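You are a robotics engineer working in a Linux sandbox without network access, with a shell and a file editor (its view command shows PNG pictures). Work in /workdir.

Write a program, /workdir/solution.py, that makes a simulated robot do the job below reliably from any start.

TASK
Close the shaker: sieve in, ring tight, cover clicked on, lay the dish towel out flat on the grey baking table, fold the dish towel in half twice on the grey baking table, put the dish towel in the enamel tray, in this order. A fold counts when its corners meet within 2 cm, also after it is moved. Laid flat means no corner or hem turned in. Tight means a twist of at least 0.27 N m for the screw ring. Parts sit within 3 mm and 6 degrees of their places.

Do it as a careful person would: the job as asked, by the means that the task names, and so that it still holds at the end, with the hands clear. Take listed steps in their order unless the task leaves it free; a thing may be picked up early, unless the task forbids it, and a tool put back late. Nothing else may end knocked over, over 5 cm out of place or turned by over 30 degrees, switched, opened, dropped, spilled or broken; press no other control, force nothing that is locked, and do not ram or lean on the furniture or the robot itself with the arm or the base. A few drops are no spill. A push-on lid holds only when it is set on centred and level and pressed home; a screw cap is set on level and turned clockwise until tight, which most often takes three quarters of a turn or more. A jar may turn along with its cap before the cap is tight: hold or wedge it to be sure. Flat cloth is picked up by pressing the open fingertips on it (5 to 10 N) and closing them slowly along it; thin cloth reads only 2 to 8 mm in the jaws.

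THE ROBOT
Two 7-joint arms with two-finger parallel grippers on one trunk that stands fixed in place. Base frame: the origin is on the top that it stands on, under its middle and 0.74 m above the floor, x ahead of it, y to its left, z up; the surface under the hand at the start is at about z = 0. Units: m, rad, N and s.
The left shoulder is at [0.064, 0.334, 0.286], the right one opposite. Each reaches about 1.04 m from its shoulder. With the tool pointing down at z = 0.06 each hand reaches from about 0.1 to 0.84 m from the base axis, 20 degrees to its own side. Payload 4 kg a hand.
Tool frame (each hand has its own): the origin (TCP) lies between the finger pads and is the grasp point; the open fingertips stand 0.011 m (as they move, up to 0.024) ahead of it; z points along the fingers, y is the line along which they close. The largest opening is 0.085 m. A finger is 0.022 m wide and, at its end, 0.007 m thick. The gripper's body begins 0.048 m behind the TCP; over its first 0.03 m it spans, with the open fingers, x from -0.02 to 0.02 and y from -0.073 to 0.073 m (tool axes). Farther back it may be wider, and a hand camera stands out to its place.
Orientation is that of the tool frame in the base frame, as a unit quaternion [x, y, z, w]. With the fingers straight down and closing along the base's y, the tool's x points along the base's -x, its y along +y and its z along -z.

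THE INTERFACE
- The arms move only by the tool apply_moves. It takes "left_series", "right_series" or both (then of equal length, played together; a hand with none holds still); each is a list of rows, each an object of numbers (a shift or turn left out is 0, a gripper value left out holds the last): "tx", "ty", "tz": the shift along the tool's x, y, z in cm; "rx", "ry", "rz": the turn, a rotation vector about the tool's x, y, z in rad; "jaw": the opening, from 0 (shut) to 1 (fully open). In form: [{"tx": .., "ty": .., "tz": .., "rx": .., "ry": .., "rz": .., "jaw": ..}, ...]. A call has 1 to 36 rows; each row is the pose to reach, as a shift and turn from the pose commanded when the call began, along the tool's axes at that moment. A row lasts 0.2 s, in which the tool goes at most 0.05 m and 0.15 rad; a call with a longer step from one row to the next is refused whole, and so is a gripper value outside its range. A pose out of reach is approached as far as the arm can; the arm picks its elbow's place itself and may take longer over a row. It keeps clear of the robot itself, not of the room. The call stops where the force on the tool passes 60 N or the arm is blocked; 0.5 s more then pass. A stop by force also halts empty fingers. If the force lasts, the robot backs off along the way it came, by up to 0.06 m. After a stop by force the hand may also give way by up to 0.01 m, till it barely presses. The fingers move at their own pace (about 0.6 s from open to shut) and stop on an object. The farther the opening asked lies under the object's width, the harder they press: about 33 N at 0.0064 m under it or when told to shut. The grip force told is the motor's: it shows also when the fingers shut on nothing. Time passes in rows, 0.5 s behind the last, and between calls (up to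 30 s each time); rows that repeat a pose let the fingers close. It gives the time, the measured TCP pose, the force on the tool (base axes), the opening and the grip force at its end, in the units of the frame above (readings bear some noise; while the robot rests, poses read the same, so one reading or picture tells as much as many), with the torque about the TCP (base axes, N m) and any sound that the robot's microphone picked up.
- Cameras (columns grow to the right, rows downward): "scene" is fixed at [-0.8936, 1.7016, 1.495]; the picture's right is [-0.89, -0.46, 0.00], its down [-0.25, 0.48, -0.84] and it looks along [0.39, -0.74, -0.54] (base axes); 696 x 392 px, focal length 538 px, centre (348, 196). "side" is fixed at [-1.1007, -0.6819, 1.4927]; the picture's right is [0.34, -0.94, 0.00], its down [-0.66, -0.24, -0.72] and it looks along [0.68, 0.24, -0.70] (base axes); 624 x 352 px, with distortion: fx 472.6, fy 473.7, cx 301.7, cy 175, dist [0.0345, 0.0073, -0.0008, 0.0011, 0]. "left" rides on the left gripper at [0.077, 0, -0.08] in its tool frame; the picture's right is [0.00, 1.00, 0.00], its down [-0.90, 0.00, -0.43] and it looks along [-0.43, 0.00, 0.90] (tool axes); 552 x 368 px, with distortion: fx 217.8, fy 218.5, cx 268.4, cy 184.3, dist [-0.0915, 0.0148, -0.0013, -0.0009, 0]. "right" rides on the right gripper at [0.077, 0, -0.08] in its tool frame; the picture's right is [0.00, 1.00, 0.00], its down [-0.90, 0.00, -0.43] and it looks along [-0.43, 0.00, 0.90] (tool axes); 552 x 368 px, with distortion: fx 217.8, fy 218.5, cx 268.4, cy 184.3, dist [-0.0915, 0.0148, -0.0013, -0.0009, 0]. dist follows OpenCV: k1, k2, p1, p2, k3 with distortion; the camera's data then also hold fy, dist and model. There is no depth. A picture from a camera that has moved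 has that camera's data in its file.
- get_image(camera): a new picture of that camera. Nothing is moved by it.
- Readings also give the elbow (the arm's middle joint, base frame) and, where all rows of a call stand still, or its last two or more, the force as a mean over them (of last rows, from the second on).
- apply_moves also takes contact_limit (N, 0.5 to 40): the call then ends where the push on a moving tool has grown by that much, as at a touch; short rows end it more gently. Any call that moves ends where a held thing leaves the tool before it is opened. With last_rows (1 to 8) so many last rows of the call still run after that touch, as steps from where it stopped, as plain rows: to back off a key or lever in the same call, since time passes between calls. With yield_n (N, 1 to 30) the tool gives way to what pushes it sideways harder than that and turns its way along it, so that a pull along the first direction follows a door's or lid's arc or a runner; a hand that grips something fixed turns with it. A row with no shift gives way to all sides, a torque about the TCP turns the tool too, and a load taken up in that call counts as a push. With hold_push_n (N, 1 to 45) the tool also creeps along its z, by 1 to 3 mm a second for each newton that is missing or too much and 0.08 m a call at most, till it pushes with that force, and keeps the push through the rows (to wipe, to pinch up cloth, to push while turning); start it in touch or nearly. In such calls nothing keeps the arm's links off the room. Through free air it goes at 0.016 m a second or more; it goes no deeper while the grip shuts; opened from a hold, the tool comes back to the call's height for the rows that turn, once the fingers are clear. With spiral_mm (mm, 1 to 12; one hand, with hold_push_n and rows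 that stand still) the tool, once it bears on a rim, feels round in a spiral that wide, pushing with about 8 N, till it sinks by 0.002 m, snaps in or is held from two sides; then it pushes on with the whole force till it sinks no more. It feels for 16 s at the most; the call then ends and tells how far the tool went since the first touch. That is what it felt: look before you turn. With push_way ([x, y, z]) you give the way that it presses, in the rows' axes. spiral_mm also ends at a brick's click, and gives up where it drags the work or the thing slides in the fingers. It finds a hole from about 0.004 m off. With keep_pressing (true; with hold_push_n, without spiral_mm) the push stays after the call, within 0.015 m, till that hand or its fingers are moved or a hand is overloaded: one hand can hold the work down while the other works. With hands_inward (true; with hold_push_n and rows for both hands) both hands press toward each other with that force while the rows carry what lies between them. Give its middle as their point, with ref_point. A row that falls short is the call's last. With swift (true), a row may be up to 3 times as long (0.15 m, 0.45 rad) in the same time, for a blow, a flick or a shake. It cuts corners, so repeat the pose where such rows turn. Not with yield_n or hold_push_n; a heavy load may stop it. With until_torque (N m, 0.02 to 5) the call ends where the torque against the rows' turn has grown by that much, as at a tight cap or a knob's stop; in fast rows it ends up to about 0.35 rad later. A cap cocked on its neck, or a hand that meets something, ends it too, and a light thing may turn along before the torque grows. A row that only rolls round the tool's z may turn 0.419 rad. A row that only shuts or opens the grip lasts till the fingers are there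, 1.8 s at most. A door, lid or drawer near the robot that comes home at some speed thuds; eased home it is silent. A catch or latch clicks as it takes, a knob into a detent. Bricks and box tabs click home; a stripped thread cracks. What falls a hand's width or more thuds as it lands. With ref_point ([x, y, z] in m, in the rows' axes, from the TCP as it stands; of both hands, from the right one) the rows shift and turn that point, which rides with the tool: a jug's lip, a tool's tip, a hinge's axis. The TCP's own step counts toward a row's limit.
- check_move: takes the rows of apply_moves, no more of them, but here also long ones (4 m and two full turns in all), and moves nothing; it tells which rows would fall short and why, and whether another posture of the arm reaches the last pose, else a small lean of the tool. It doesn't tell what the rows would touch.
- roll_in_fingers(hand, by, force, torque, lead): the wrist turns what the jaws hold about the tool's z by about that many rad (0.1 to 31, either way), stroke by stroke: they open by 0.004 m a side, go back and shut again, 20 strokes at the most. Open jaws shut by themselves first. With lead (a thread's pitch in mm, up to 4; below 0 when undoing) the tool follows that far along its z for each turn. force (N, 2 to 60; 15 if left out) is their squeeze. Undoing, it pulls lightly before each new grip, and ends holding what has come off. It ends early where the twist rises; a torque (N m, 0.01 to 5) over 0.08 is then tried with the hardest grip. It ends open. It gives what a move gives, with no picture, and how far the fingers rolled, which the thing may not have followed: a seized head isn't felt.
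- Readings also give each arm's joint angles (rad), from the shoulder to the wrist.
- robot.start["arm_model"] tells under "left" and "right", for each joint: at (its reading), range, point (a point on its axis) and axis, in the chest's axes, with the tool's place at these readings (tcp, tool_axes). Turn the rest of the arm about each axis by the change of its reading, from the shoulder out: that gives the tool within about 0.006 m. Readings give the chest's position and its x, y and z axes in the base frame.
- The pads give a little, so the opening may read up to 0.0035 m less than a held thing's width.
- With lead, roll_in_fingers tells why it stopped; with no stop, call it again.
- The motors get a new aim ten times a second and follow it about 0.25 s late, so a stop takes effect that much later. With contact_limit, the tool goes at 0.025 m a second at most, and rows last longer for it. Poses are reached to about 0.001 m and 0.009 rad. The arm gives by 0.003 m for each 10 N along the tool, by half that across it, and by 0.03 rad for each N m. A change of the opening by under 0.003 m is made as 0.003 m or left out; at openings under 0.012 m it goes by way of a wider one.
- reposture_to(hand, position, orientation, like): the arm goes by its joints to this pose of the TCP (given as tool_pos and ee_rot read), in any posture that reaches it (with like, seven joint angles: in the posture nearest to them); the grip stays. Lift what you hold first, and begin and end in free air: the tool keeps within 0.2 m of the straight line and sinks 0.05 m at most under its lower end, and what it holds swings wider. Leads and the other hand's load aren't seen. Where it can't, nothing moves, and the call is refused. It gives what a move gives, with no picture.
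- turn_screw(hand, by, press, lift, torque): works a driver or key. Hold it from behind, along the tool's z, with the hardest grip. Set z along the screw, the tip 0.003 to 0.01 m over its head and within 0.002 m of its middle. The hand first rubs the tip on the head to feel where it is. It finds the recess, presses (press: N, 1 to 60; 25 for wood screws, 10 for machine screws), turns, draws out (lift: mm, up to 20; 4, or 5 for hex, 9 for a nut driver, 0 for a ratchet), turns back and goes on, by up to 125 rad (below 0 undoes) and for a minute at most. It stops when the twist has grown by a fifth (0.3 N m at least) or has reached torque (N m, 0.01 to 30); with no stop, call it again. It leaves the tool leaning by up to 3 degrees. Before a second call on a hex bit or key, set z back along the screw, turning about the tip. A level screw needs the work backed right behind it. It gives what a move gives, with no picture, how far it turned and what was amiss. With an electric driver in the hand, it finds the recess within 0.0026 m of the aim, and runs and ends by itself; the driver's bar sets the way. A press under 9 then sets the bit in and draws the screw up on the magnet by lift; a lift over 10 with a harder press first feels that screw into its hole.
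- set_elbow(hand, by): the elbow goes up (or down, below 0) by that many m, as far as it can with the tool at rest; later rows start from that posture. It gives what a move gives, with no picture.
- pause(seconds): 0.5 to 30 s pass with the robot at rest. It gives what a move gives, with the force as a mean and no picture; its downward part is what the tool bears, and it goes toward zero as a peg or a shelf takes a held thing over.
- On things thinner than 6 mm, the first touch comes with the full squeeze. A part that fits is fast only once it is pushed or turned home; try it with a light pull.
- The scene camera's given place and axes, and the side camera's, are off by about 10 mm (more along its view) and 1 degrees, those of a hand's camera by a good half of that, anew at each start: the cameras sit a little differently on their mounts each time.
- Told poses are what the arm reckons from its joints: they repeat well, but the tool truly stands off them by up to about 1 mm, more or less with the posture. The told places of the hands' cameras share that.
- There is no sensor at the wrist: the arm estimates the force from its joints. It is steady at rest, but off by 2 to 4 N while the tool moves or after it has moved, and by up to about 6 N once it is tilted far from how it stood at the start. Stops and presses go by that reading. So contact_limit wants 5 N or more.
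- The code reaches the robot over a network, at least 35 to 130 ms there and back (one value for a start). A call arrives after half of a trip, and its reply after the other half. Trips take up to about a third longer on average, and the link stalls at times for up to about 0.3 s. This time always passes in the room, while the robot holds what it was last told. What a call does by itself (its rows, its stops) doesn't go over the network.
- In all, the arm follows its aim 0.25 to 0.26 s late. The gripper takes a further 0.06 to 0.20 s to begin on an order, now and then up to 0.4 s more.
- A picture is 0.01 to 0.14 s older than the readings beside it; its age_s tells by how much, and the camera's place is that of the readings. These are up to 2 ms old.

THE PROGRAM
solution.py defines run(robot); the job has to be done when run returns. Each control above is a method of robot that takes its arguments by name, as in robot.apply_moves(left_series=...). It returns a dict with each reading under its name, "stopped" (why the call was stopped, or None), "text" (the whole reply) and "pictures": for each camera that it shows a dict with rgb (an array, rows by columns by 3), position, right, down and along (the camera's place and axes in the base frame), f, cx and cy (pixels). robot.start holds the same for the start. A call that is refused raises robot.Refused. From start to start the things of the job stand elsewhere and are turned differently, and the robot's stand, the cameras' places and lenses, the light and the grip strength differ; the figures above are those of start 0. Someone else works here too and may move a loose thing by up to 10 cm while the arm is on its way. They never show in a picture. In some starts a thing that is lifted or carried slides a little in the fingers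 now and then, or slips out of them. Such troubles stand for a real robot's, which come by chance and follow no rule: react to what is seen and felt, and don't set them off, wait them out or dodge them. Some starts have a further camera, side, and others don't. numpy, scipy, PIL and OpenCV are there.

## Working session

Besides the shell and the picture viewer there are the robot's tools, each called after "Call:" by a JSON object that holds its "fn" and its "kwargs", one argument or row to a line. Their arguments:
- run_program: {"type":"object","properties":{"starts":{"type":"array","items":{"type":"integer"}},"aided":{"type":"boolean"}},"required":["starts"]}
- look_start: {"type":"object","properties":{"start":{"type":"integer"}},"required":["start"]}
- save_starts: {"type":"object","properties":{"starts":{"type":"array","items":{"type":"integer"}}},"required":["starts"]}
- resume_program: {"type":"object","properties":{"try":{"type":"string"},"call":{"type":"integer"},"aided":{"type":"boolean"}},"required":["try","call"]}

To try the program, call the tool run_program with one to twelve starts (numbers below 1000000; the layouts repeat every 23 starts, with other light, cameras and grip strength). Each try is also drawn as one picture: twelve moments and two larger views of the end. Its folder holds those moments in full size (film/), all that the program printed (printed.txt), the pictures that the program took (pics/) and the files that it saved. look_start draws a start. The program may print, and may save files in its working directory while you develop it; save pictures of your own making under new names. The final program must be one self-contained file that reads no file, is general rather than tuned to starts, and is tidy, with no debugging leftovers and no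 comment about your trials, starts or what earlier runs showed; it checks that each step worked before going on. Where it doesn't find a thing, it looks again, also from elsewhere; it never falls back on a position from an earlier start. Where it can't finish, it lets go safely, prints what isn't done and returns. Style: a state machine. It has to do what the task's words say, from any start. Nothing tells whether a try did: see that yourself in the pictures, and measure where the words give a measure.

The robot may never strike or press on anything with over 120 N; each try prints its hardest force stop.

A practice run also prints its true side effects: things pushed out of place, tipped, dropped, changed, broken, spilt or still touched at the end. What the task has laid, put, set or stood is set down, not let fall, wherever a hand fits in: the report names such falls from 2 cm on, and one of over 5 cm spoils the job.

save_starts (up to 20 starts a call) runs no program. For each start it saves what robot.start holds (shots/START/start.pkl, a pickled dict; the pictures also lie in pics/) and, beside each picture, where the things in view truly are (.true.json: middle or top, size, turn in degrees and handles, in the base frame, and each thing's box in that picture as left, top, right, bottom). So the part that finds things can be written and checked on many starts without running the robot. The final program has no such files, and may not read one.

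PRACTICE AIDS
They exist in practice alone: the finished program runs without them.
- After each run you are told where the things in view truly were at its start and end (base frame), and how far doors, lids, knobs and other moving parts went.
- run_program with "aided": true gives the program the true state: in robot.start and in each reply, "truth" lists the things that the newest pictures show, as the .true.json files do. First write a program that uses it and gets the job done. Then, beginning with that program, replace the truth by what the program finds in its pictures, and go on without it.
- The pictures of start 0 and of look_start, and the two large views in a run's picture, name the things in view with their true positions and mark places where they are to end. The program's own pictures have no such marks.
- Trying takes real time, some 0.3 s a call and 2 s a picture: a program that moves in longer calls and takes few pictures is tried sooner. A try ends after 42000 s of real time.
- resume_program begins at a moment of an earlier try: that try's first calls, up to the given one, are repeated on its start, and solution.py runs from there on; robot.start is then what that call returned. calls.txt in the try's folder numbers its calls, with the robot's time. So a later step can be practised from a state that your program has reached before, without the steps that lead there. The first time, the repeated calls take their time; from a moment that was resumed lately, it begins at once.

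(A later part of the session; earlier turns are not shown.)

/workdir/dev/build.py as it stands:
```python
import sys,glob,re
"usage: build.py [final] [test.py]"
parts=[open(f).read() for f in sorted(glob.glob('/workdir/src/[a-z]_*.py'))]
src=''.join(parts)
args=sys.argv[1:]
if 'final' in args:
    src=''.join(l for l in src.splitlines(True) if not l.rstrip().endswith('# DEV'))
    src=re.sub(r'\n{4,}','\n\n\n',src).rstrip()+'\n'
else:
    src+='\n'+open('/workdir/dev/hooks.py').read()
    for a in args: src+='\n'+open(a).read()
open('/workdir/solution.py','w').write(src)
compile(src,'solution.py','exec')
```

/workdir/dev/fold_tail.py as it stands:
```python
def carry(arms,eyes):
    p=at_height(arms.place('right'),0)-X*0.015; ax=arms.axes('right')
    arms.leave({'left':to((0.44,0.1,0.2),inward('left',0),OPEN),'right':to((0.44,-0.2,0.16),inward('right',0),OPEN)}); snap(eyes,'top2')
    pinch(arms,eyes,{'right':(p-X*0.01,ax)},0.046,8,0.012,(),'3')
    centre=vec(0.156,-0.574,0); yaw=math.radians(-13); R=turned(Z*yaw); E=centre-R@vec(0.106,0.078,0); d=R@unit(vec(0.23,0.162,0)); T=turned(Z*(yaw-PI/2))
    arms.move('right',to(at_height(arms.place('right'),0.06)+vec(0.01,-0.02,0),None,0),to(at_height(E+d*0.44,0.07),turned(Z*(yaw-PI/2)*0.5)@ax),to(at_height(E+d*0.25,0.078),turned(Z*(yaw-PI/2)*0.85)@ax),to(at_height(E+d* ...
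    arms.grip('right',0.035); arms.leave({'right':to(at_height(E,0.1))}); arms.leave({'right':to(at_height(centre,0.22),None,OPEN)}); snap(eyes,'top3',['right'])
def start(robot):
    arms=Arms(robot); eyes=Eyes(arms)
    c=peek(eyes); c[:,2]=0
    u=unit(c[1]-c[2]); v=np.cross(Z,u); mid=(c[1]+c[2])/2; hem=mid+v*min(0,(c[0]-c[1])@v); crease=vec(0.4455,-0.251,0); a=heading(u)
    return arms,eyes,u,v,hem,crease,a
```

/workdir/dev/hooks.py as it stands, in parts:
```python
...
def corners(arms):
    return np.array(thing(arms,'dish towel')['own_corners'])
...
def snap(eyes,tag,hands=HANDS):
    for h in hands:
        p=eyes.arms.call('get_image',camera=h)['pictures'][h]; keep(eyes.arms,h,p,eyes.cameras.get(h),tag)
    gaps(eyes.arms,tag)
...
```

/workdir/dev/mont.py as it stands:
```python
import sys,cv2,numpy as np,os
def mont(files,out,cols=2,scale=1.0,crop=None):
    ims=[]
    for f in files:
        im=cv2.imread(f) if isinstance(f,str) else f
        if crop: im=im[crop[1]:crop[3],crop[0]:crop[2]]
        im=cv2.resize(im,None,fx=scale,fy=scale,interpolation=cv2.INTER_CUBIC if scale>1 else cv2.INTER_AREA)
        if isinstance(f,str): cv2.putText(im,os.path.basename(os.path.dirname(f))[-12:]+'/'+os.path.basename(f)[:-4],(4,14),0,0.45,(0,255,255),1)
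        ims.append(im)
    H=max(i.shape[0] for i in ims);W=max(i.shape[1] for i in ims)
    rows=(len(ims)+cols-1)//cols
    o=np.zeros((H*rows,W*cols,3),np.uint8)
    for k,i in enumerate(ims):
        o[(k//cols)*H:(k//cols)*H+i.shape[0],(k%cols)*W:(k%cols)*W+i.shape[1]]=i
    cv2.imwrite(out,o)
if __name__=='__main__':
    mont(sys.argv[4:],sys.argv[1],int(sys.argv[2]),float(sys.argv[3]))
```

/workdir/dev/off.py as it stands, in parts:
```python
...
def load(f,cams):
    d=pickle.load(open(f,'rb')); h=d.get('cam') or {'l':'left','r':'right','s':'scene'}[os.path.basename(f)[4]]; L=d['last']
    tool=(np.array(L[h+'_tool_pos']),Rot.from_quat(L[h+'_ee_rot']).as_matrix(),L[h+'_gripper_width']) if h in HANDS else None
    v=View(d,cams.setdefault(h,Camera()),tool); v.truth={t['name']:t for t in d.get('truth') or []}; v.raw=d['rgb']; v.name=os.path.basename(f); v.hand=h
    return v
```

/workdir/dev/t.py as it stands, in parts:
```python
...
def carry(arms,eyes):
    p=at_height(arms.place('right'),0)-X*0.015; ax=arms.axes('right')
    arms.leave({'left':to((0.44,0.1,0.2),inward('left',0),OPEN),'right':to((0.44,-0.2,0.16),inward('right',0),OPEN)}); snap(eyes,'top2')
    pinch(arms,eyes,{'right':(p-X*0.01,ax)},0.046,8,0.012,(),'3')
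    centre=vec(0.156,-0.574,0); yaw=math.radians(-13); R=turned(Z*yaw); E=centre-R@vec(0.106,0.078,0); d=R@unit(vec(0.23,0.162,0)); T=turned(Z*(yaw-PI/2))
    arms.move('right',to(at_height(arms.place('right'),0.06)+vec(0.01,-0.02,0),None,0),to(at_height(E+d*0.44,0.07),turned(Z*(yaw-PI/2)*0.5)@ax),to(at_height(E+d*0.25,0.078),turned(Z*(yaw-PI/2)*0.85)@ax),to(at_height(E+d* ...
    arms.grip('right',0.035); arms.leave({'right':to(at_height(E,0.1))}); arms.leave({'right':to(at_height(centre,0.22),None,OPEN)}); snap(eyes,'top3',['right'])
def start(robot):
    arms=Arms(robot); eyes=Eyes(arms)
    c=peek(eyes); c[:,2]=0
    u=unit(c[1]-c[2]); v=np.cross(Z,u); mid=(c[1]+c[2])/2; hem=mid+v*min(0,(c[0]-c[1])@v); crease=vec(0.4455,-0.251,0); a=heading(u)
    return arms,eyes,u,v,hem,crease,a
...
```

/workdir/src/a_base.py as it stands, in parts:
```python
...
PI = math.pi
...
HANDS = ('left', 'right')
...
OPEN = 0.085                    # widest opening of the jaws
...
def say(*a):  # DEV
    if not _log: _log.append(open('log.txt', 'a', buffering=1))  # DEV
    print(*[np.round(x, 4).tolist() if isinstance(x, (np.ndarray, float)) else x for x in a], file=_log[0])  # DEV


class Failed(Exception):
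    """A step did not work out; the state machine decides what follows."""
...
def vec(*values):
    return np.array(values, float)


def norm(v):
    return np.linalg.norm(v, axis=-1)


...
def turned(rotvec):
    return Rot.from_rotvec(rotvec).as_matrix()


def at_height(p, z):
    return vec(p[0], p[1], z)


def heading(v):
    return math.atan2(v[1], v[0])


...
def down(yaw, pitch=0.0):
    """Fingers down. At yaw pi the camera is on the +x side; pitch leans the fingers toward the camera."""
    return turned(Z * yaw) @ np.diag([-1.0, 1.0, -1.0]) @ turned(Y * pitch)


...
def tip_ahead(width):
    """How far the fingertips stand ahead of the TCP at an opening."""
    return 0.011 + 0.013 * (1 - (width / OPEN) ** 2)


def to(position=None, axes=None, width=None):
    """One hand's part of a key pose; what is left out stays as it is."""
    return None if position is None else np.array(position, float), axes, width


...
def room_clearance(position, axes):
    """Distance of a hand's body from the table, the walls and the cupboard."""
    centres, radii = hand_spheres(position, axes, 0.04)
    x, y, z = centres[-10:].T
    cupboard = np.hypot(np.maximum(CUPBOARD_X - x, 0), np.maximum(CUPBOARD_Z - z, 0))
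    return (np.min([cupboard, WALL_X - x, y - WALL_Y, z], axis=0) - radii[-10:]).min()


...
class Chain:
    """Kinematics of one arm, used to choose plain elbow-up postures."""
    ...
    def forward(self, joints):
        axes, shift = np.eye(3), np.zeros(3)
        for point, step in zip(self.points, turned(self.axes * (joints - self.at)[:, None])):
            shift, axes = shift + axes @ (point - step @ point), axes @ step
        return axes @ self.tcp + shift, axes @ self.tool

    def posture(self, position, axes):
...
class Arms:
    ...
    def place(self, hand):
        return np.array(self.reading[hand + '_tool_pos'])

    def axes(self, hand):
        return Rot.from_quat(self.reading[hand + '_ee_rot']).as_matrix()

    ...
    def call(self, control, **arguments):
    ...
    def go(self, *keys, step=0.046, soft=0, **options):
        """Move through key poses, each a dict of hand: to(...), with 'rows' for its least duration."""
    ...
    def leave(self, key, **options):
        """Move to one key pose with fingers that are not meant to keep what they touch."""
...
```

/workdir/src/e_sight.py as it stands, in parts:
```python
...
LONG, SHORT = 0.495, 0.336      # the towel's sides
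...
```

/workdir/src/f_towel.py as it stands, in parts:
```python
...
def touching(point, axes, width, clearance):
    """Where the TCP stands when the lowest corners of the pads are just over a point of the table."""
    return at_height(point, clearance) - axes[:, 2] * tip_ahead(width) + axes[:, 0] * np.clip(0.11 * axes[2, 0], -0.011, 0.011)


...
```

```bash
cd /workdir; python3 dev/mont.py v/a.png 3 1 runs/038_start0/p016ltop1.png runs/038_start0/p017rtop1.png runs/039_start0/p003lbefore2.png runs/039_start0/p006lafter2.png runs/039_start0/p007rafter2.png runs/039_start0/p010rapex2.png; cat runs/039_start0/log.txt | cut -c1-220; cat shots/0/pics/*scene.true.json | head -c 2500
```

```text
2 apply t=120.9(5) l [0.4469, -0.0309, 0.0257] F[-0.3, 0.7, 0.5] w0.0472 g0 r [0.4452, -0.2329, 0.0247] F[-1.0, 0.9, 0.7] w0.0467 g0
GAPS before2 (624 -21 1) (616 -12 1) (274 -7 4) (294 -30 1) 01:12 32:30 03:330 12:342 02:350 13:322 0.51
5 apply t=124.6(32) l [0.4478, -0.0319, 0.0267] F[-1.4, 0.5, 10.8] w0.0024 g32 r [0.4471, -0.2323, 0.026] F[0.3, 0.0, 8.6] w0.0045 g32
GAPS after2 (616 -25 1) (598 -13 2) (296 -6 4) (308 -33 1) 01:21 32:29 03:308 12:302 02:320 13:290 0.46
8 apply t=127.1(15) l [0.2883, -0.0179, 0.1985] F[-0.1, 0.3, 0.4] w0.0024 g32 r [0.2906, -0.2208, 0.2011] F[1.5, 0.6, 0.3] w0.0045 g32
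GAPS apex2 (361 -62 1) (299 -6 21) (267 8 29) (305 -94 1) 01:85 32:112 03:64 12:35 02:120 13:90 0.12
FAILED fell
{"time_s": 0.0, "things": [{"name": "sieve top", "centre": [0.218, 0.227, 0.022], "size": [0.052, 0.052, 0.019], "yaw": -108.0, "tilt": 0, "foot_top_z": [0.012, 0.031], "box": [277, 255, 288, 264]}, {"name": "screw ring", "centre": [0.04, 0.197, 0.02], "size": [0.061, 0.061, 0.015], "yaw": 28.0, "tilt": 0, "foot_top_z": [0.012, 0.027], "box": [315, 263, 329, 275]}, {"name": "dust cover", "centre": [0.08, 0.115, 0.019], "size": [0.049, 0.049, 0.013], "yaw": -90.0, "tilt": 0, "foot_top_z": [0.012, 0.025], "box": [318, 251, 329, 260]}, {"name": "dish towel", "centre": [0.241, -0.214, 0.027], "corners": [[0.115, -0.237, 0.003], [0.339, -0.291, 0.001], [0.323, -0.165, 0.029], [0.103, -0.17, 0.003]], "top_z": 0.088, "own_corners": [[0.339, -0.291, 0.001], [0.203, -0.223, 0.001], [0.115, -0.237, 0.003], [0.339, -0.244, 0.043]], "lies_open": 0.16, "box": [309, 193, 354, 224]}, {"name": "grey baking table", "top": [0.33, -0.23, 0.0], "size": [1.39, 0.8], "yaw": 90.0}, {"name": "towel tray", "top": [0.156, -0.574, 0.004], "size": [0.244, 0.304], "yaw": -103.0}, {"name": "enamel tray", "centre": [0.156, -0.574, 0.014], "size": [0.25, 0.31, 0.028], "yaw": -103.0, "tilt": 0, "foot_top_z": [0.0, 0.028], "box": [341, 165, 412, 202]}]}
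```

View /workdir/v/a.png

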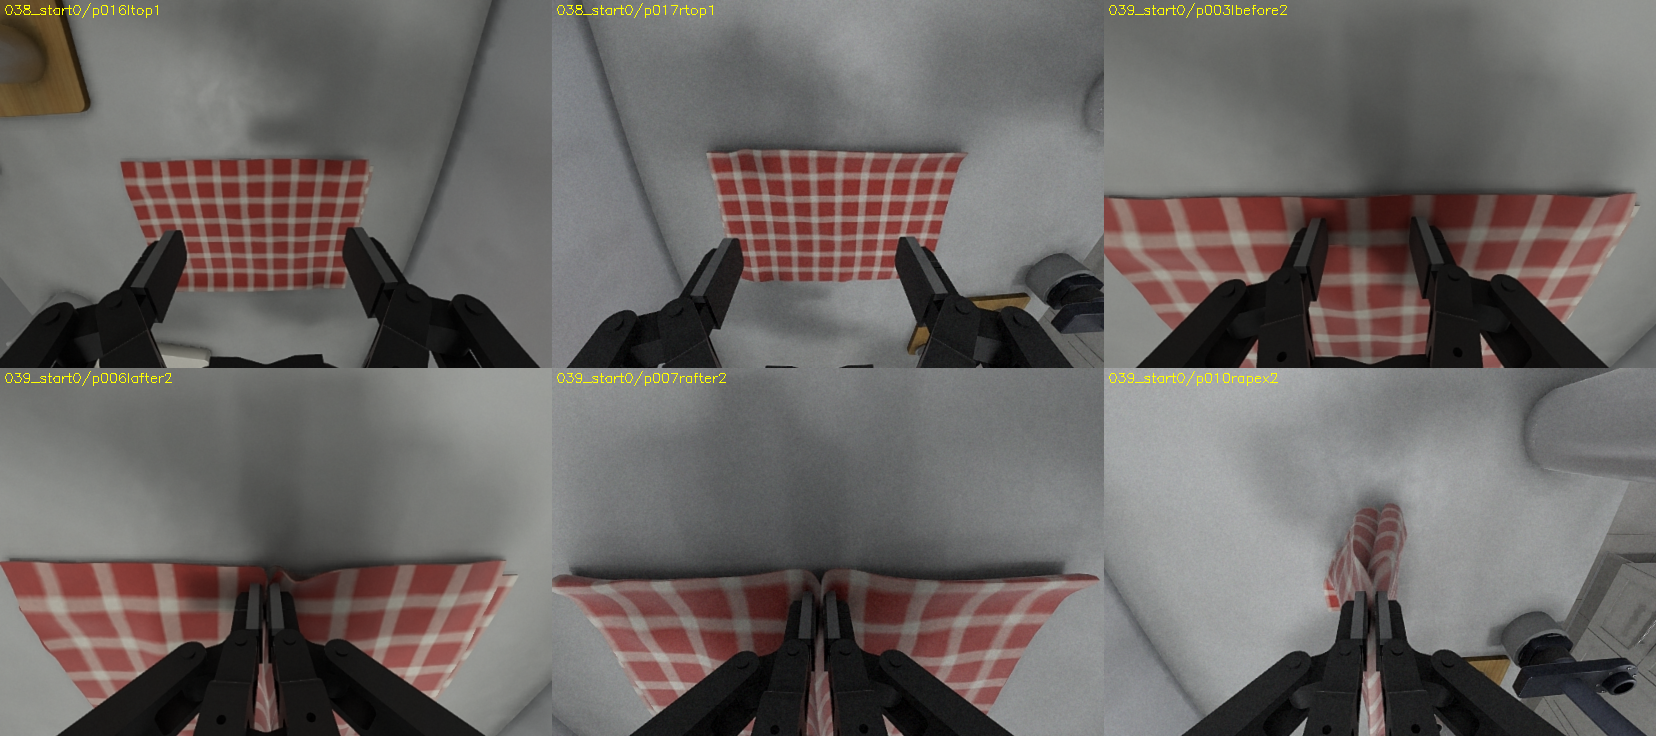

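```bash
cd /workdir; cat runs/038_start0/log.txt | cut -c1-200 | head -30; python3 dev/mont.py v/a.png 3 1 runs/038_start0/p003rbefore1.png runs/038_start0/p006rafter1.png runs/038_start0/p007lafter1.png runs/038_start0/p009lapex1.png runs/038_start0/p010rapex1.png runs/038_start0/p012rend1.png
```

```text
2 apply t=104.4(10) l [0.3128, -0.0011, 0.0237] F[1.0, -1.0, 2.2] w0.0461 r [0.6128, -0.0101, 0.0247] F[-0.8, 0.1, 0.6] w0.0464
GAPS before1 (627 -261 1) (637 233 1) (301 244 1) (291 -233 13) 01:494 32:477 03:337 12:336 02:601 13:580 1.0
5 apply t=107.5(26) l [0.314, -0.0024, 0.0258] F[0.0, 0.2, 9.9] w0.0024 r [0.6166, -0.0094, 0.0264] F[-0.5, -0.3, 10.3] w0.0024
GAPS after1 (636 -237 1) (639 214 1) (299 225 1) (299 -219 12) 01:451 32:444 03:337 12:340 02:571 13:550 0.91
8 apply t=110.2(21) l [0.2915, 0.0787, 0.2797] F[-0.4, -0.4, 0.5] w0.0024 r [0.5926, 0.0819, 0.2758] F[0.3, -0.1, 0.1] w0.0024
GAPS apex1 (619 86 27) (610 89 25) (272 85 23) (285 60 35) 01:9 32:30 03:335 12:338 02:347 13:326 0.06
11 apply t=113.3(33) l [0.2929, -0.239, 0.0358] F[-0.2, 0.5, 0.9] w0.0024 r [0.5938, -0.2363, 0.0366] F[-1.0, 0.2, 2.6] w0.0024
GAPS end1 (625 -22 1) (617 -13 1) (274 -7 4) (295 -30 1) 01:12 32:31 03:330 12:343 02:351 13:322 0.49
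13 apply t=114.7(8) l [0.2929, -0.2387, 0.0356] F[-0.3, 0.8, 1.3] w0.0355 r [0.5941, -0.2365, 0.0354] F[-0.3, 0.1, 0.6] w0.0355
14 apply t=115.6(2) l [0.291, -0.2541, 0.0939] F[-0.3, 1.1, 0.4] w0.0355 r [0.5925, -0.251, 0.0944] F[-1.3, 0.1, 0.2] w0.0355
15 apply t=119.0(7) l [0.4702, 0.0101, 0.2003] F[0.0, 0.2, 0.6] w0.0851 r [0.4712, -0.2503, 0.1999] F[-0.9, 1.3, 0.6] w0.0848
GAPS top1 (624 -21 1) (616 -12 1) (274 -7 3) (294 -30 1) 01:12 32:30 03:330 12:342 02:350 13:322 0.5
18 apply t=121.2(6) l [0.441, -0.034, 0.0215] F[0.1, -0.4, -0.1] w0.0664 r [0.4379, -0.2267, 0.0218] F[-0.5, -0.2, 0.6] w0.0659
GAPS before2 (624 -21 1) (616 -12 1) (275 -7 3) (295 -30 1) 01:12 32:30 03:329 12:341 02:349 13:321 0.5
21 apply t=125.8(41) l [0.4415, -0.0364, 0.027] F[-2.1, 0.6, 11.4] w0.0120 r [0.4395, -0.2259, 0.0261] F[0.9, -1.2, 10.6] w0.0120
GAPS after2 (604 -21 1) (590 -10 1) (301 -11 2) (321 -35 1) 01:17 32:31 03:283 12:289 02:303 13:270 0.42
24 apply t=128.4(25) l [0.2892, -0.0239, 0.1977] F[0.7, 0.3, 1.0] w0.0115 r [0.2904, -0.2163, 0.2013] F[-0.3, 0.0, -0.6] w0.0112
GAPS apex2 (424 -169 1) (314 -14 19) (281 -7 35) (274 -139 1) 01:190 32:136 03:152 12:37 02:218 13:132 0.17
27 apply t=131.1(33) l [0.5281, -0.0252, 0.0362] F[-0.6, 0.2, 0.8] w0.0115 r [0.5279, -0.2143, 0.0358] F[-1.9, 0.5, 1.8] w0.0115
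GAPS end2 (465 -171 1) (379 -11 2) (387 0 3) (285 -189 1) 01:181 32:214 03:180 12:13 02:187 13:201 0.32
29 apply t=132.3(12) l [0.5279, -0.0252, 0.0359] F[-0.7, 0.2, 0.9] w0.0347 r [0.5277, -0.2139, 0.0349] F[-1.3, 0.5, 0.5] w0.0355
30 apply t=133.4(7) l [0.5431, -0.0251, 0.0952] F[-0.8, -0.2, 1.4] w0.0347 r [0.5436, -0.215, 0.0947] F[-0.6, 0.9, 1.1] w0.0355
31 apply t=135.4(4) l [0.4393, 0.1008, 0.2001] F[0.6, -0.4, 0.7] w0.0848 r [0.4388, -0.2003, 0.1591] F[-0.8, 0.2, -0.4] w0.0848
GAPS top2 (464 -171 1) (379 -11 2) (387 1 3) (285 -189 1) 01:181 32:215 03:179 12:14 02:188 13:201 0.35
34 apply t=137.3(8) r [0.5193, -0.2144, 0.0315] F[-0.9, -0.2, 2.1] w0.0499
GAPS before3 (464 -171 1) (379 -11 2) (387 1 3) (285 -189 1) 01:181 32:215 03:179 12:14 02:188 13:201 0.35
36 apply t=145.7(90) r [0.5207, -0.214, 0.0275] F[-0.5, 0.7, 7.8] w0.0035
GAPS after3 (469 -174 1) (394 -14 2) (404 -5 3) (294 -197 1) 01:176 32:221 03:176 12:13 02:181 13:208 0.33
38 apply t=150.5(39) r [0.0336, -0.6262, 0.0406] F[0.3, 0.0, 3.6] w0.0032
GAPS tray (188 -425 23) (301 -579 6) (277 -569 7) (148 -424 24) 01:191 32:194 03:40 12:26 02:170 13:218 0.33
```

View /workdir/v/a.png

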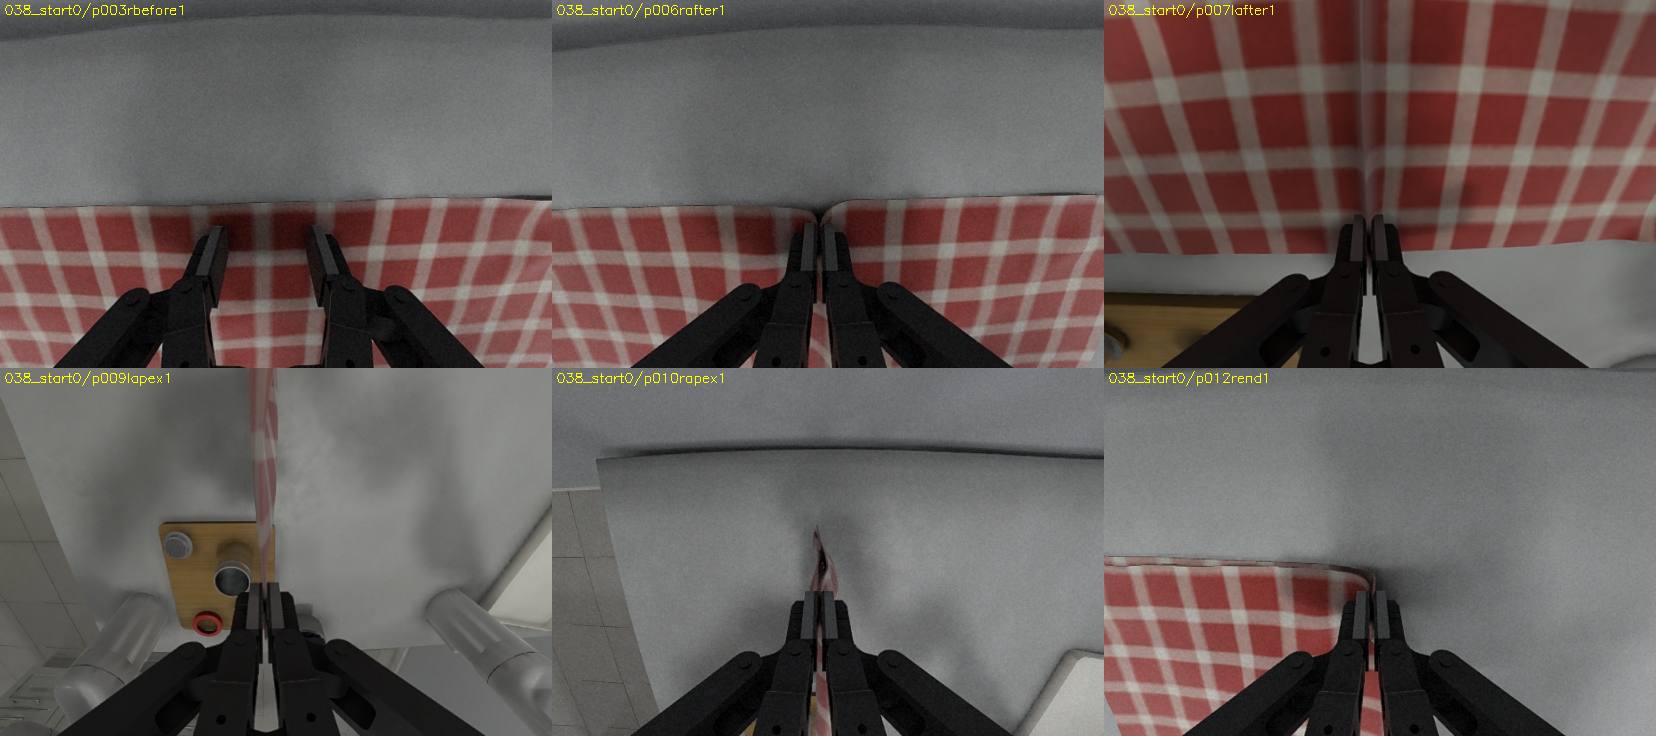

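```bash
cd /workdir; ls runs | tr '\n' ' '; for r in runs/034* ; do echo $r; grep GAPS $r/log.txt | cut -c1-150; done; echo; grep GAPS runs/014*/log.txt | cut -c1-150; tail -32 runs/014*/solution.py | cut -c1-260
```

```text
003_start0 004_start0 005_start0 005_start10 005_start2 005_start7 006_start0 006_start2 007_start0 007_start2 008_start0 009_start0 010_start0 011_start0 012_start0 013_start0 014_start0 015_start0 016_start0 017_start0 018_start0 019_start0 020_start0 021_start0 022_start0 023_start0 024_start0 025_start0 026_start0 027_start0 028_start11 028_start13 028_start16 028_start20 028_start21 028_start4 028_start8 028_start9 029_start16 029_start8 030_start8 031_start0 032_start0 033_start3 033_start6 034_start3 034_start6 035_start3 035_start6 036_start0 037_start0 038_start0 039_start0 runs/034_start3
GAPS survey (432 -310 14) (526 -9 1) (458 19 13) (495 -114 26) 01:315 32:138 03:206 12:74 02:330 13:112 0.28
GAPS shut (433 -309 14) (527 -9 1) (465 28 2) (494 -114 25) 01:314 32:146 03:204 12:72 02:338 13:112 0.28
GAPS survey (485 -116 1) (499 121 5) (469 374 2) (517 70 1) 01:237 32:307 03:188 12:254 02:490 13:54 0.32
GAPS shut (487 -98 1) (500 121 6) (470 374 2) (517 70 1) 01:219 32:307 03:170 12:254 02:472 13:53 0.32
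GAPS taut (601 -276 370) (614 14 302) (616 289 377) (611 -42 163) 01:298 32:394 03:312 12:285 02:565 13:149 0.15
GAPS laid (317 -274 6) (391 19 2) (335 289 6) (528 -40 11) 01:302 32:381 03:315 12:275 02:563 13:149 0.4
GAPS open (263 -221 1) (398 44 2) (346 280 4) (528 -26 11) 01:297 32:356 03:329 12:241 02:507 13:147 0.41
GAPS swept (268 -206 1) (391 64 2) (303 316 4) (525 -4 11) 01:296 32:389 03:327 12:266 02:523 13:150 0.42
GAPS survey (268 -206 1) (391 65 2) (307 315 8) (525 -4 11) 01:297 32:386 03:327 12:263 02:522 13:150 0.42
runs/034_start6
GAPS survey (416 -309 5) (441 -116 2) (524 -21 1) (467 -348 35) 01:194 32:333 03:70 12:126 02:307 13:235 0.29
GAPS shut (415 -310 6) (442 -110 2) (521 -12 1) (467 -348 35) 01:201 32:342 03:70 12:125 02:316 13:241 0.27
GAPS survey (507 -121 13) (384 249 2) (459 342 1) (521 57 1) 01:390 32:291 03:178 12:119 02:465 13:235 0.32
GAPS shut (505 -101 1) (384 249 2) (459 342 1) (521 57 1) 01:370 32:291 03:158 12:119 02:445 13:235 0.32
GAPS taut (600 -274 368) (563 161 232) (539 272 299) (616 -81 111) 01:457 32:407 03:321 12:131 02:553 13:275 0.16
GAPS laid (318 -272 5) (362 155 1) (294 281 1) (567 -83 1) 01:429 32:455 03:312 12:143 02:553 13:314 0.54
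GAPS open (291 -271 1) (359 146 1) (299 270 1) (567 -83 1) 01:422 32:443 03:333 12:137 02:541 13:309 0.6
GAPS swept (291 -271 1) (358 146 1) (294 270 1) (567 -83 1) 01:422 32:446 03:333 12:139 02:541 13:310 0.6
GAPS survey (291 -271 1) (358 146 1) (294 270 1) (567 -83 1) 01:422 32:446 03:333 12:139 02:541 13:310 0.6
GAPS shut (287 -258 1) (361 154 1) (298 276 1) (555 -82 5) 01:418 32:440 03:320 12:137 02:534 13:305 0.62
GAPS taut (605 -155 75) (589 239 191) (636 227 279) (599 -238 372) 01:411 32:475 03:308 12:100 02:434 13:510 0.12
GAPS laid (618 -151 10) (440 230 1) (402 229 10) (318 -234 11) 01:420 32:470 03:311 12:39 02:437 13:479 0.65
GAPS open (618 -151 10) (440 230 1) (408 224 12) (288 -218 3) 01:420 32:458 03:336 12:34 02:429 13:473 0.66
GAPS swept (604 -119 10) (412 258 1) (380 256 7) (275 -190 3) 01:423 32:458 03:336 12:32 02:436 13:468 0.67
GAPS survey (603 -119 10) (413 259 1) (386 264 8) (272 -186 3) 01:423 32:464 03:337 12:28 02:440 13:466 0.68

        d=np.array([d[0],d[1],0.]); Z=np.array([0,0,1.]); ax=np.cross(Z,d)
        P={h:np.array([v[0],v[1],0.]) for h,v in spots.items()}
        R={h:down(natyaw(h,P[h]+d*D/2,math.atan2(d[1],d[0])+PI/2,SG[h]*bias)) for h in P}
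        T=lambda a:Rot.from_rotvec(ax*a).as_matrix()
        def snap(n):
            if pics:
                for h in P: b.pic(h,tag+n)
        b.go({h:A(P[h]+d*inset+Z*0.08,R[h],w/0.085) for h in P},{h:A(P[h]+d*inset+Z*(tip_ahead(w)+0.004)) for h in P})
        b.raw(**{h+'_series':[{}]*2+[{'jaw':0.2},{'jaw':0}] for h in P},hold_push_n=7); snap('shut')
        def tip(h,s,z,a): return A(P[h]+d*s+Z*z-T(a)@R[h][:,2]*0.024,T(a)@R[h],0)
        b.go({h:tip(h,inset+0.03,0.04,0) for h in P},{h:tip(h,D/2,apex,tilt/2) for h in P}); snap('apex')
        b.go({h:tip(h,D-reach-0.04,0.05,tilt) for h in P},{h:tip(h,D-reach,0.014,tilt) for h in P}); snap('end')
        b.go({h:A(jaw=0.25) for h in P},{h:A() for h in P}); snap('open')
        b.go({h:A(b.pose(h)[0]+d*0.03+Z*0.015) for h in P},{h:A(b.pose(h)[0]+d*0.04+Z*0.08) for h in P}); snap('free')
def run(robot):
    b=Bot(robot); b.pic('scene'); c=b.corners(); c[:,2]=0
    e=unit(c[1]-c[0]); d=np.array([-e[1],e[0],0]); Z=np.array([0,0,1.]); D=0.336; w=0.04
    yaw=math.atan2(e[1],e[0])
    G={'left':c[1]-e*0.028+d*0.015,'right':c[0]+e*0.028+d*0.015}
    E={h:G[h]+d*(D-0.03-0.012) for h in G}
    R={h:down(yaw+PI/2,0.15) for h in G}
    def snap(n):
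        for h in G: b.pic(h,n)
    b.go({h:A([0.5,SG[h]*0.23,0.15],R[h]) for h in G},{h:A(G[h]+Z*0.08,R[h],w/0.085) for h in G},{h:A(G[h]+Z*(tip_ahead(w)+0.004)) for h in G})
    b.raw(**{h+'_series':[{}]*2+[{'jaw':0.35},{'jaw':0.25},{'jaw':0.15}] for h in G},hold_push_n=7); snap('near')
    b.raw(**{h+'_series':[{'jaw':0}] for h in G}); snap('shut')
    R={h:down(yaw+PI/2) for h in G}
    b.go({h:A(G[h]+d*0.03+Z*0.06,jaw=0) for h in G},{h:A((G[h]+E[h])/2+Z*0.14,R[h]) for h in G}); snap('apex')
    b.go({h:A(E[h]-d*0.04+Z*0.075) for h in G},{h:A(E[h]+Z*0.037) for h in G}); snap('end')
    b.go({h:A(jaw=0.3) for h in G},{h:A() for h in G}); snap('open')
    b.go({h:A(E[h]+d*0.02+Z*0.05) for h in G},{h:A(E[h]+d*0.02+Z*0.11) for h in G}); snap('free')
    b.go({h:A([0.36,SG[h]*0.15,0.22],jaw=1) for h in G}); snap('top')
```

```bash
cd /workdir; cat > dev/fold_head.py <<'E'
def pinch(arms,eyes,spots,w,push,clearance,before=(),tag='',pre=False):
    goals={h:touching(p,ax,w,clearance) for h,(p,ax) in spots.items()}
    arms.go(*before,{h:to(goals[h]+Z*0.04,spots[h][1],w) for h in spots},{h:to(goals[h]) for h in spots})
    if pre: snap(eyes,'before'+tag,list(spots))
    rows=[{}]*2+[{'jaw':float(x/OPEN)} for x in np.arange(w-0.01,0.012,-0.01)]+[{'jaw':0}]
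    arms.call('apply_moves',**{h+'_series':rows for h in spots},hold_push_n=push)
    snap(eyes,'after'+tag,list(spots))
def fold(arms,eyes,length,start,turn,way,tag,lean=0.0,drag=0.07):
    held={h:(arms.place(h)+arms.axes(h)[:,2]*tip_ahead(0),arms.axes(h)) for h in HANDS}; mid=at_height(sum(p for p,_ in held.values())/2,0); R=turned(Z*turn)
    def both(p,z,R=R,width=0,a=0):
        L=turned(np.cross(Z,way)*a*lean)
        return {h:to(at_height(p+R@(q-mid),z)-(L@R@ax)[:,2]*tip_ahead(0),L@R@ax,width) for h,(q,ax) in held.items()}
    arms.go(both(mid,length*0.8,np.eye(3)),both(start,length+0.012),soft=3); snap(eyes,'apex'+tag,['left'])
    c=corners(arms)
    if norm(c[0]-c[1])>0.06: raise Failed('fell')
    T=length+drag
    arms.go(*[both(start+way*s,z,a=a) for s,z,a in ((0.075,length-0.033,0.2),(0.145,length-0.083,0.5),(T-0.038,0.04,0.9),(T,0.012,1))],soft=3); snap(eyes,'end'+tag,['left'])
    arms.go({**{h:to(width=0.03) for h in HANDS},'rows':2})
    arms.leave(both(start+way*(T+0.015+0.05*lean),0.07,width=None,a=1)); snap(eyes,'free'+tag)
    return start+way*T
E
cat > /tmp/r.py <<'E'
def run(robot):
    arms,eyes,u,v,hem,crease,a=start(robot)
    spots={'left':(hem-v*0.014+u*0.002,down(a+1.5*PI)),'right':(crease+v*0.018,down(a+0.5*PI))}
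    try:
        pinch(arms,eyes,spots,0.08,10,0.006,(),'2')
        fold(arms,eyes,SHORT/2,vec(0.29,-0.12,0),-a,X,'2',0.6)
    except Failed as e: say('FAILED',e)
E
cat > dev/x.sh <<'E'
cd /workdir; cat dev/fold_head.py dev/fold_tail.py /tmp/r.py > dev/t.py; python3 dev/build.py dev/t.py
E
cat > dev/l.sh <<'E'
cd /workdir; r=$(ls -d runs/* | tail -1); echo $r; grep -E "GAPS|FAILED|${1:-zzz}|\|" $r/log.txt | cut -c1-170; python3 dev/mont.py v/a.png 3 ${2:-0.8} $r/p*.png
E
sh dev/x.sh
```

```text
(no output)
```

Call:
{"fn": "resume_program", "kwargs": {
  "try": "038_start0",
  "call": 86,
  "aided": true
}}

```text
start 0: the program ran to its end; ended at 128 s after 7 calls; force stops 0; side effects: dish towel is still touched; picture: runs/040_start0/film.png
truly, at the start (base frame, m): sieve top middle [0.218, 0.227, 0.022], turned -108.0 degrees; screw ring middle [0.04, 0.197, 0.02], turned 28.0 degrees; dust cover middle [0.08, 0.115, 0.019], turned -90.0 degrees; dish towel middle [0.241, -0.214, 0.027], its own corners [[0.339, -0.291, 0.001], [0.203, -0.223, 0.001], [0.115, -0.237, 0.003], [0.339, -0.244, 0.043]], 16% lying open; grey baking table top [0.33, -0.23, 0.0], turned 90.0 degrees; towel tray top [0.156, -0.574, 0.004], turned -103.0 degrees; enamel tray middle [0.156, -0.574, 0.014], turned -103.0 degrees
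truly, at the end (base frame, m): sieve top middle [0.218, 0.227, 0.022], turned -108.0 degrees; screw ring middle [0.04, 0.197, 0.02], turned 28.0 degrees; dust cover middle [0.08, 0.115, 0.019], turned -90.0 degrees; dish towel middle [0.288, -0.117, 0.118], its own corners [[0.296, 0.0, 0.037], [0.3, 0.002, 0.041], [0.274, 0.005, 0.038], [0.293, -0.012, 0.045]], 6% lying open; grey baking table top [0.33, -0.23, 0.0], turned 90.0 degrees; towel tray top [0.156, -0.574, 0.004], turned -103.0 degrees; shaker can middle [0.195, 0.125, 0.055], turned -90.0 degrees; small drying board middle [0.135, 0.16, 0.006], turned -90.0 degrees; enamel tray middle [0.156, -0.574, 0.014], turned -103.0 degrees
```

```bash
sh /workdir/dev/l.sh apply
```

```text
runs/040_start0
2 apply t=120.9(3) l [0.4469, -0.0319, 0.0181] F[-0.1, 0.7, -0.2] w0.0803 g0 r [0.4451, -0.2323, 0.0181] F[-1.2, 0.8, 0.9] w0.0800 g0
3 apply t=125.7(25) l [0.4484, -0.034, 0.0268] F[-1.1, -0.5, 10.4] w0.0045 g32 r [0.4473, -0.2321, 0.0258] F[0.5, -1.6, 9.0] w0.0040 g32
GAPS after2 (578 -11 1) (569 -4 1) (312 -7 2) (332 -31 1) 01:11 32:31 03:246 12:257 02:266 13:238 0.39
6 apply t=128.2(17) l [0.2881, -0.0192, 0.1986] F[0.5, 0.4, 0.5] w0.0045 g32 r [0.2888, -0.2199, 0.2002] F[0.0, 0.9, 0.0] w0.0040 g32
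GAPS apex2 (296 0 37) (301 3 41) (275 5 38) (293 -12 45) 01:7 32:25 03:14 12:26 02:21 13:17 0.06
FAILED the left hand would come too near the furniture
```

```bash
cd /workdir; cat > /tmp/r.py <<'E'
def run(robot):
    arms,eyes,u,v,hem,crease,a=start(robot)
    spots={'left':(hem-v*0.014+u*0.002,down(a+1.5*PI)),'right':(crease+v*0.018,down(a+0.5*PI))}
    try:
        pinch(arms,eyes,spots,0.08,10,0.006,(),'2')
        fold(arms,eyes,SHORT/2,vec(0.29,-0.12,0),-a,X,'2',0.0)
        carry(arms,eyes)
    except Failed as e: say('FAILED',e)
E
sh dev/x.sh
```

```text
(no output)
```

Call:
{"fn": "resume_program", "kwargs": {
  "try": "038_start0",
  "call": 86,
  "aided": true
}}

```text
start 0: the program ran to its end; ended at 146 s after 20 calls; force stops 0; side effects: none; picture: runs/041_start0/film.png
truly, at the start (base frame, m): sieve top middle [0.218, 0.227, 0.022], turned -108.0 degrees; screw ring middle [0.04, 0.197, 0.02], turned 28.0 degrees; dust cover middle [0.08, 0.115, 0.019], turned -90.0 degrees; dish towel middle [0.241, -0.214, 0.027], its own corners [[0.339, -0.291, 0.001], [0.203, -0.223, 0.001], [0.115, -0.237, 0.003], [0.339, -0.244, 0.043]], 16% lying open; grey baking table top [0.33, -0.23, 0.0], turned 90.0 degrees; towel tray top [0.156, -0.574, 0.004], turned -103.0 degrees; enamel tray middle [0.156, -0.574, 0.014], turned -103.0 degrees
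truly, at the end (base frame, m): sieve top middle [0.218, 0.227, 0.022], turned -108.0 degrees; screw ring middle [0.04, 0.197, 0.02], turned 28.0 degrees; dust cover middle [0.08, 0.115, 0.019], turned -90.0 degrees; dish towel middle [0.475, -0.119, 0.005], its own corners [[0.393, -0.001, 0.001], [0.405, 0.001, 0.001], [0.386, -0.001, 0.01], [0.39, -0.009, 0.003]], 26% lying open; grey baking table top [0.33, -0.23, 0.0], turned 90.0 degrees; towel tray top [0.156, -0.574, 0.004], turned -103.0 degrees; shaker can middle [0.195, 0.125, 0.055], turned -90.0 degrees; small drying board middle [0.135, 0.16, 0.006], turned -90.0 degrees
```

```bash
sh /workdir/dev/l.sh apply
```

```text
runs/041_start0
2 apply t=121.7(6) l [0.4469, -0.0316, 0.0186] F[-0.3, 0.4, 0.0] w0.0803 g0 r [0.4455, -0.2324, 0.0181] F[-0.6, 0.5, 0.7] w0.0800 g0
3 apply t=125.6(20) l [0.4483, -0.0349, 0.0268] F[-0.5, -0.1, 10.3] w0.0048 g20 r [0.4471, -0.2321, 0.0259] F[1.2, -1.3, 9.3] w0.0045 g21
GAPS after2 (577 -12 1) (568 -4 1) (312 -8 2) (331 -32 1) 01:12 32:30 03:246 12:256 02:265 13:238 0.39
6 apply t=128.8(19) l [0.289, -0.0192, 0.1969] F[-0.3, -0.3, -0.3] w0.0048 g20 r [0.2901, -0.2197, 0.2004] F[-0.3, 1.3, -0.1] w0.0045 g20
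GAPS apex2 (296 0 35) (298 1 39) (273 4 36) (293 -13 43) 01:4 32:27 03:15 12:25 02:23 13:15 0.06
8 apply t=131.4(19) l [0.527, -0.0213, 0.0377] F[-0.5, -1.2, 4.2] w0.0048 g21 r [0.5279, -0.2192, 0.035] F[-2.0, 1.1, -0.5] w0.0045 g20
GAPS end2 (394 2 1) (406 4 1) (387 4 8) (391 -6 3) 01:12 32:11 03:8 12:20 02:10 13:18 0.23
10 apply t=132.9(7) l [0.5267, -0.0204, 0.0355] F[-0.2, 0.1, -0.2] w0.0301 g0 r [0.5277, -0.2191, 0.035] F[-1.5, 0.9, -0.9] w0.0304 g0
11 apply t=133.8(4) l [0.542, -0.0216, 0.0944] F[-0.4, 1.4, 0.2] w0.0301 g0 r [0.5436, -0.2184, 0.0954] F[-0.7, 0.2, -0.8] w0.0304 g0
GAPS free2 (394 2 1) (406 4 1) (387 3 9) (391 -6 3) 01:12 32:11 03:8 12:20 02:10 13:18 0.26
14 apply t=135.9(2) l [0.4405, 0.1005, 0.2005] F[-0.8, 0.9, 1.5] w0.0851 g0 r [0.44, -0.2, 0.159] F[-0.2, -0.7, 0.5] w0.0848 g0
GAPS top2 (394 2 1) (406 4 1) (387 3 9) (391 -6 3) 01:12 32:11 03:8 12:20 02:10 13:18 0.26
17 apply t=137.6(2) r [0.5187, -0.2186, 0.0325] F[-1.1, -0.9, 0.8] w0.0461 g0
18 apply t=145.3(53) r [0.5191, -0.218, 0.0267] F[-0.7, -0.9, 8.4] w0.0000 g12
GAPS after3 (393 -1 1) (405 1 1) (386 -1 9) (390 -9 2) 01:12 32:11 03:8 12:20 02:10 13:18 0.26
20 apply t=146.4(6) r [0.5151, -0.2719, 0.058] F[-1.6, -0.2, 0.8] w0.0000 g12
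    | stopped in row 4 (right hand): the held thing left the tool; the commanded pose is now the measured one
FAILED stopped in row 4 (right hand): the held thing left the tool; the commanded pose is now the measured one
```

View /workdir/v/a.png

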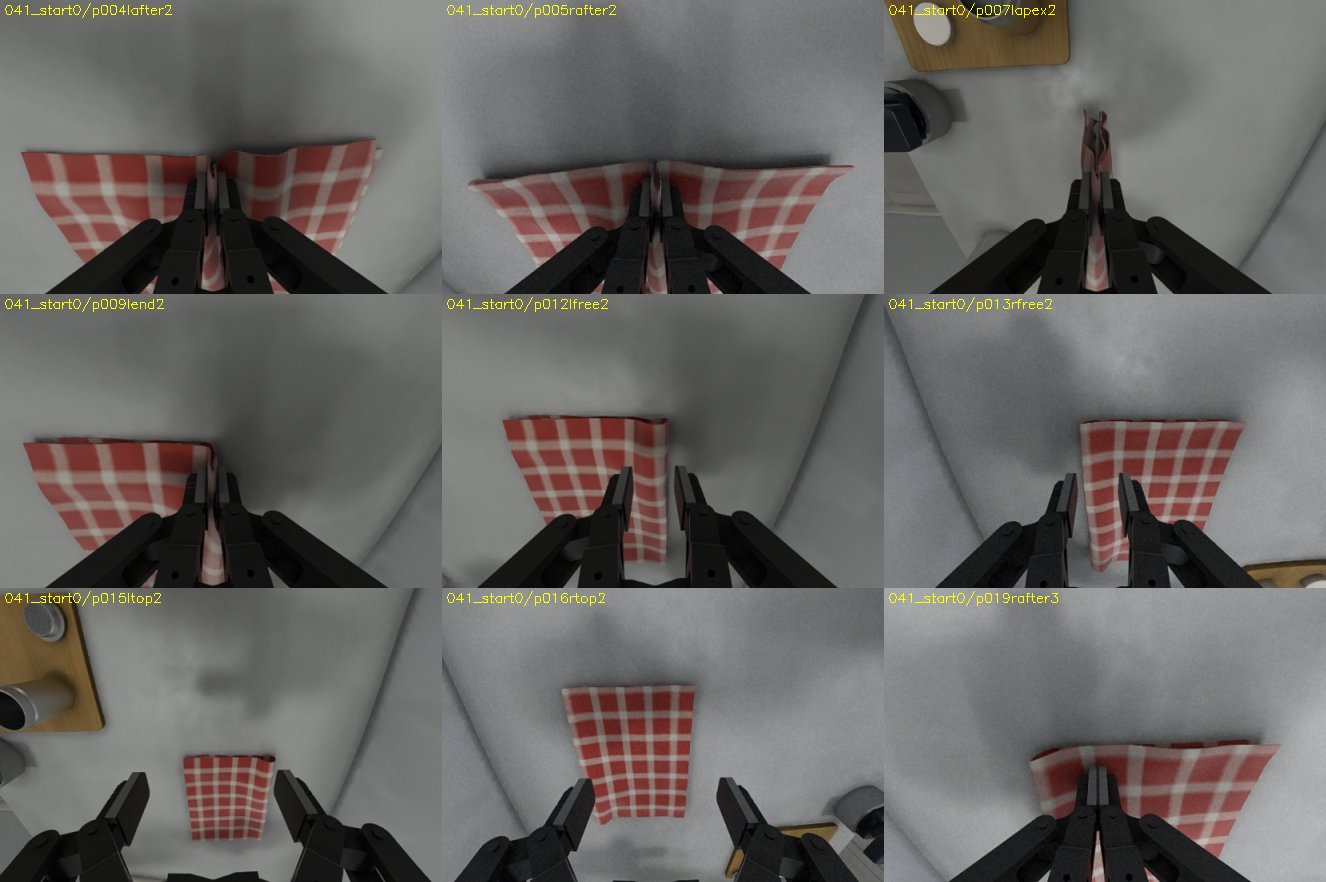

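```bash
cd /workdir; cat > /tmp/k.py <<'E'
import pickle,sys
exec(open('/workdir/src/a_base.py').read())
st=pickle.load(open('/workdir/shots/0/start.pkl','rb'))
ch={h:Chain(st,h) for h in HANDS}
print(ch['left'].range.round(2).tolist())
def pts(c,q):
    axes,shift=np.eye(3),np.zeros(3); out=[]
    for point,step in zip(c.points,turned(c.axes*(q-c.at)[:,None])):
        out.append(axes@point+shift)
        shift,axes=shift+axes@(point-step@point),axes@step
    out.append(axes@c.tcp+shift)
    P=np.array([out[1],out[3],out[5],out[7]])
    return np.concatenate([np.linspace(P[i],P[i+1],12) for i in range(3)])
def test(name,mid,land,half,z,lean,flip=(0,0)):
    way=turned(Z*land)[:,0]; r=np.cross(Z,way); L=turned(np.cross(Z,way)*lean); res={}; s=name
    ends=sorted([mid+r*half,mid-r*half],key=lambda p:p[0]*0.7-p[1])
    for h,p,f in zip(HANDS,ends,flip):
        ax=L@down(heading(p-mid)+PI+f*PI); pos=at_height(p,z)-ax[:,2]*0.024
        q=ch[h].posture(pos,ax); e=norm(ch[h].forward(q)[0]-pos); res[h]=pts(ch[h],q)
        s+=' | %s %s err%.3f q%s cl%.3f'%(h[0],p[:2].round(2).tolist(),e,q.round(1).tolist(),room_clearance(pos,ax))
    print(s,'dist %.3f'%norm(res['left'][:,None]-res['right'][None]).min())
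if __name__=='__main__':
  for land in(-90,-115):
    for mid in((0.42,0.0),(0.42,-0.08),(0.48,-0.05)):
        test('end %d'%land,vec(*mid,0),math.radians(land),0.105,0.012,0.75)
    test('hang',vec(0.42,0.18,0),math.radians(land),0.105,0.18,0)
  test('f1 end',vec(0.35,0,0),PI,0.15,0.012,0.75); test('f1 end',vec(0.42,0,0),PI,0.15,0.012,0.75);test('f1 hang',vec(0.65,0,0),PI,0.15,0.26,0.3)
  test('+x end',vec(0.44,-0.12,0),0,0.105,0.012,0.7)
E
python3 /tmp/k.py
```

```text
[[-3.05, 3.05], [-2.2, 2.2], [-3.05, 3.05], [0.03, 2.53], [-3.05, 3.05], [-2.04, 2.04], [-3.05, 3.05]]
end -90 | l [0.32, -0.0] err0.000 q[1.1, 1.1, -0.0, 1.2, 0.3, 1.5, 1.9] cl0.028 | r [0.52, 0.0] err0.000 q[0.2, 0.9, -0.0, 1.8, -1.3, 0.7, 0.9] cl0.028 dist 0.178
end -90 | l [0.32, -0.08] err0.000 q[1.2, 1.3, 0.0, 0.7, 0.3, 1.8, 1.9] cl0.028 | r [0.52, -0.08] err0.000 q[0.0, 0.9, -0.0, 1.8, -1.2, 0.8, 1.0] cl0.028 dist 0.163
end -90 | l [0.38, -0.05] err0.000 q[1.1, 1.3, 0.0, 0.8, 0.3, 1.8, 2.0] cl0.028 | r [0.58, -0.05] err0.000 q[0.1, 1.0, -0.0, 1.6, -1.1, 0.8, 0.7] cl0.028 dist 0.175
hang | l [0.32, 0.18] err0.000 q[0.5, 0.1, -0.0, 2.1, 0.0, 0.9, 2.6] cl0.193 | r [0.52, 0.18] err0.000 q[0.8, 1.1, 0.0, 0.3, -0.0, 1.7, -0.8] cl0.103 dist 0.158
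end -115 | l [0.32, 0.04] err0.000 q[1.2, 1.0, 0.0, 1.6, 0.5, 1.2, 2.0] cl0.028 | r [0.52, -0.04] err0.000 q[0.2, 0.8, 0.0, 2.1, -2.0, 0.7, 1.3] cl0.028 dist 0.201
end -115 | l [0.32, -0.04] err0.000 q[1.3, 1.1, 0.0, 1.3, 0.5, 1.4, 2.1] cl0.028 | r [0.52, -0.12] err0.000 q[0.0, 0.8, 0.0, 2.2, -1.8, 0.7, 1.4] cl0.028 dist 0.162
end -115 | l [0.38, -0.01] err0.000 q[1.2, 1.1, 0.0, 1.3, 0.5, 1.4, 2.1] cl0.028 | r [0.58, -0.09] err0.000 q[0.1, 0.9, -0.0, 2.0, -1.7, 0.6, 1.1] cl0.028 dist 0.199
hang | l [0.32, 0.22] err0.000 q[0.9, 0.1, 0.6, 2.2, -0.1, 0.9, -3.0] cl0.190 | r [0.52, 0.14] err0.000 q[0.8, 0.9, 0.0, 0.7, -0.0, 1.5, -1.2] cl0.120 dist 0.200
f1 end | l [0.35, 0.15] err0.029 q[0.5, 1.4, -1.2, 2.5, 1.8, 2.0, 1.7] cl0.028 | r [0.35, -0.15] err0.029 q[0.5, 1.4, -1.2, 2.5, 1.8, 2.0, 1.7] cl0.028 dist 0.186
f1 end | l [0.42, 0.15] err0.014 q[0.2, 1.5, -1.3, 2.5, 2.1, 2.0, 2.1] cl0.028 | r [0.42, -0.15] err0.013 q[0.2, 1.5, -1.3, 2.5, 2.1, 2.0, 2.1] cl0.028 dist 0.254
f1 hang | l [0.65, 0.15] err0.000 q[0.4, 0.5, 0.0, 1.3, 0.1, 1.1, -2.0] cl0.046 | r [0.65, -0.15] err0.000 q[0.4, 0.5, 0.0, 1.2, 0.1, 1.1, -2.0] cl0.046 dist 0.300
+x end | l [0.44, -0.02] err0.000 q[0.5, 1.3, -0.0, 0.7, -0.3, 1.7, -2.0] cl0.020 | r [0.44, -0.22] err0.000 q[0.2, 1.1, 0.0, 1.2, -0.1, 1.5, -1.7] cl0.020 dist 0.210
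```

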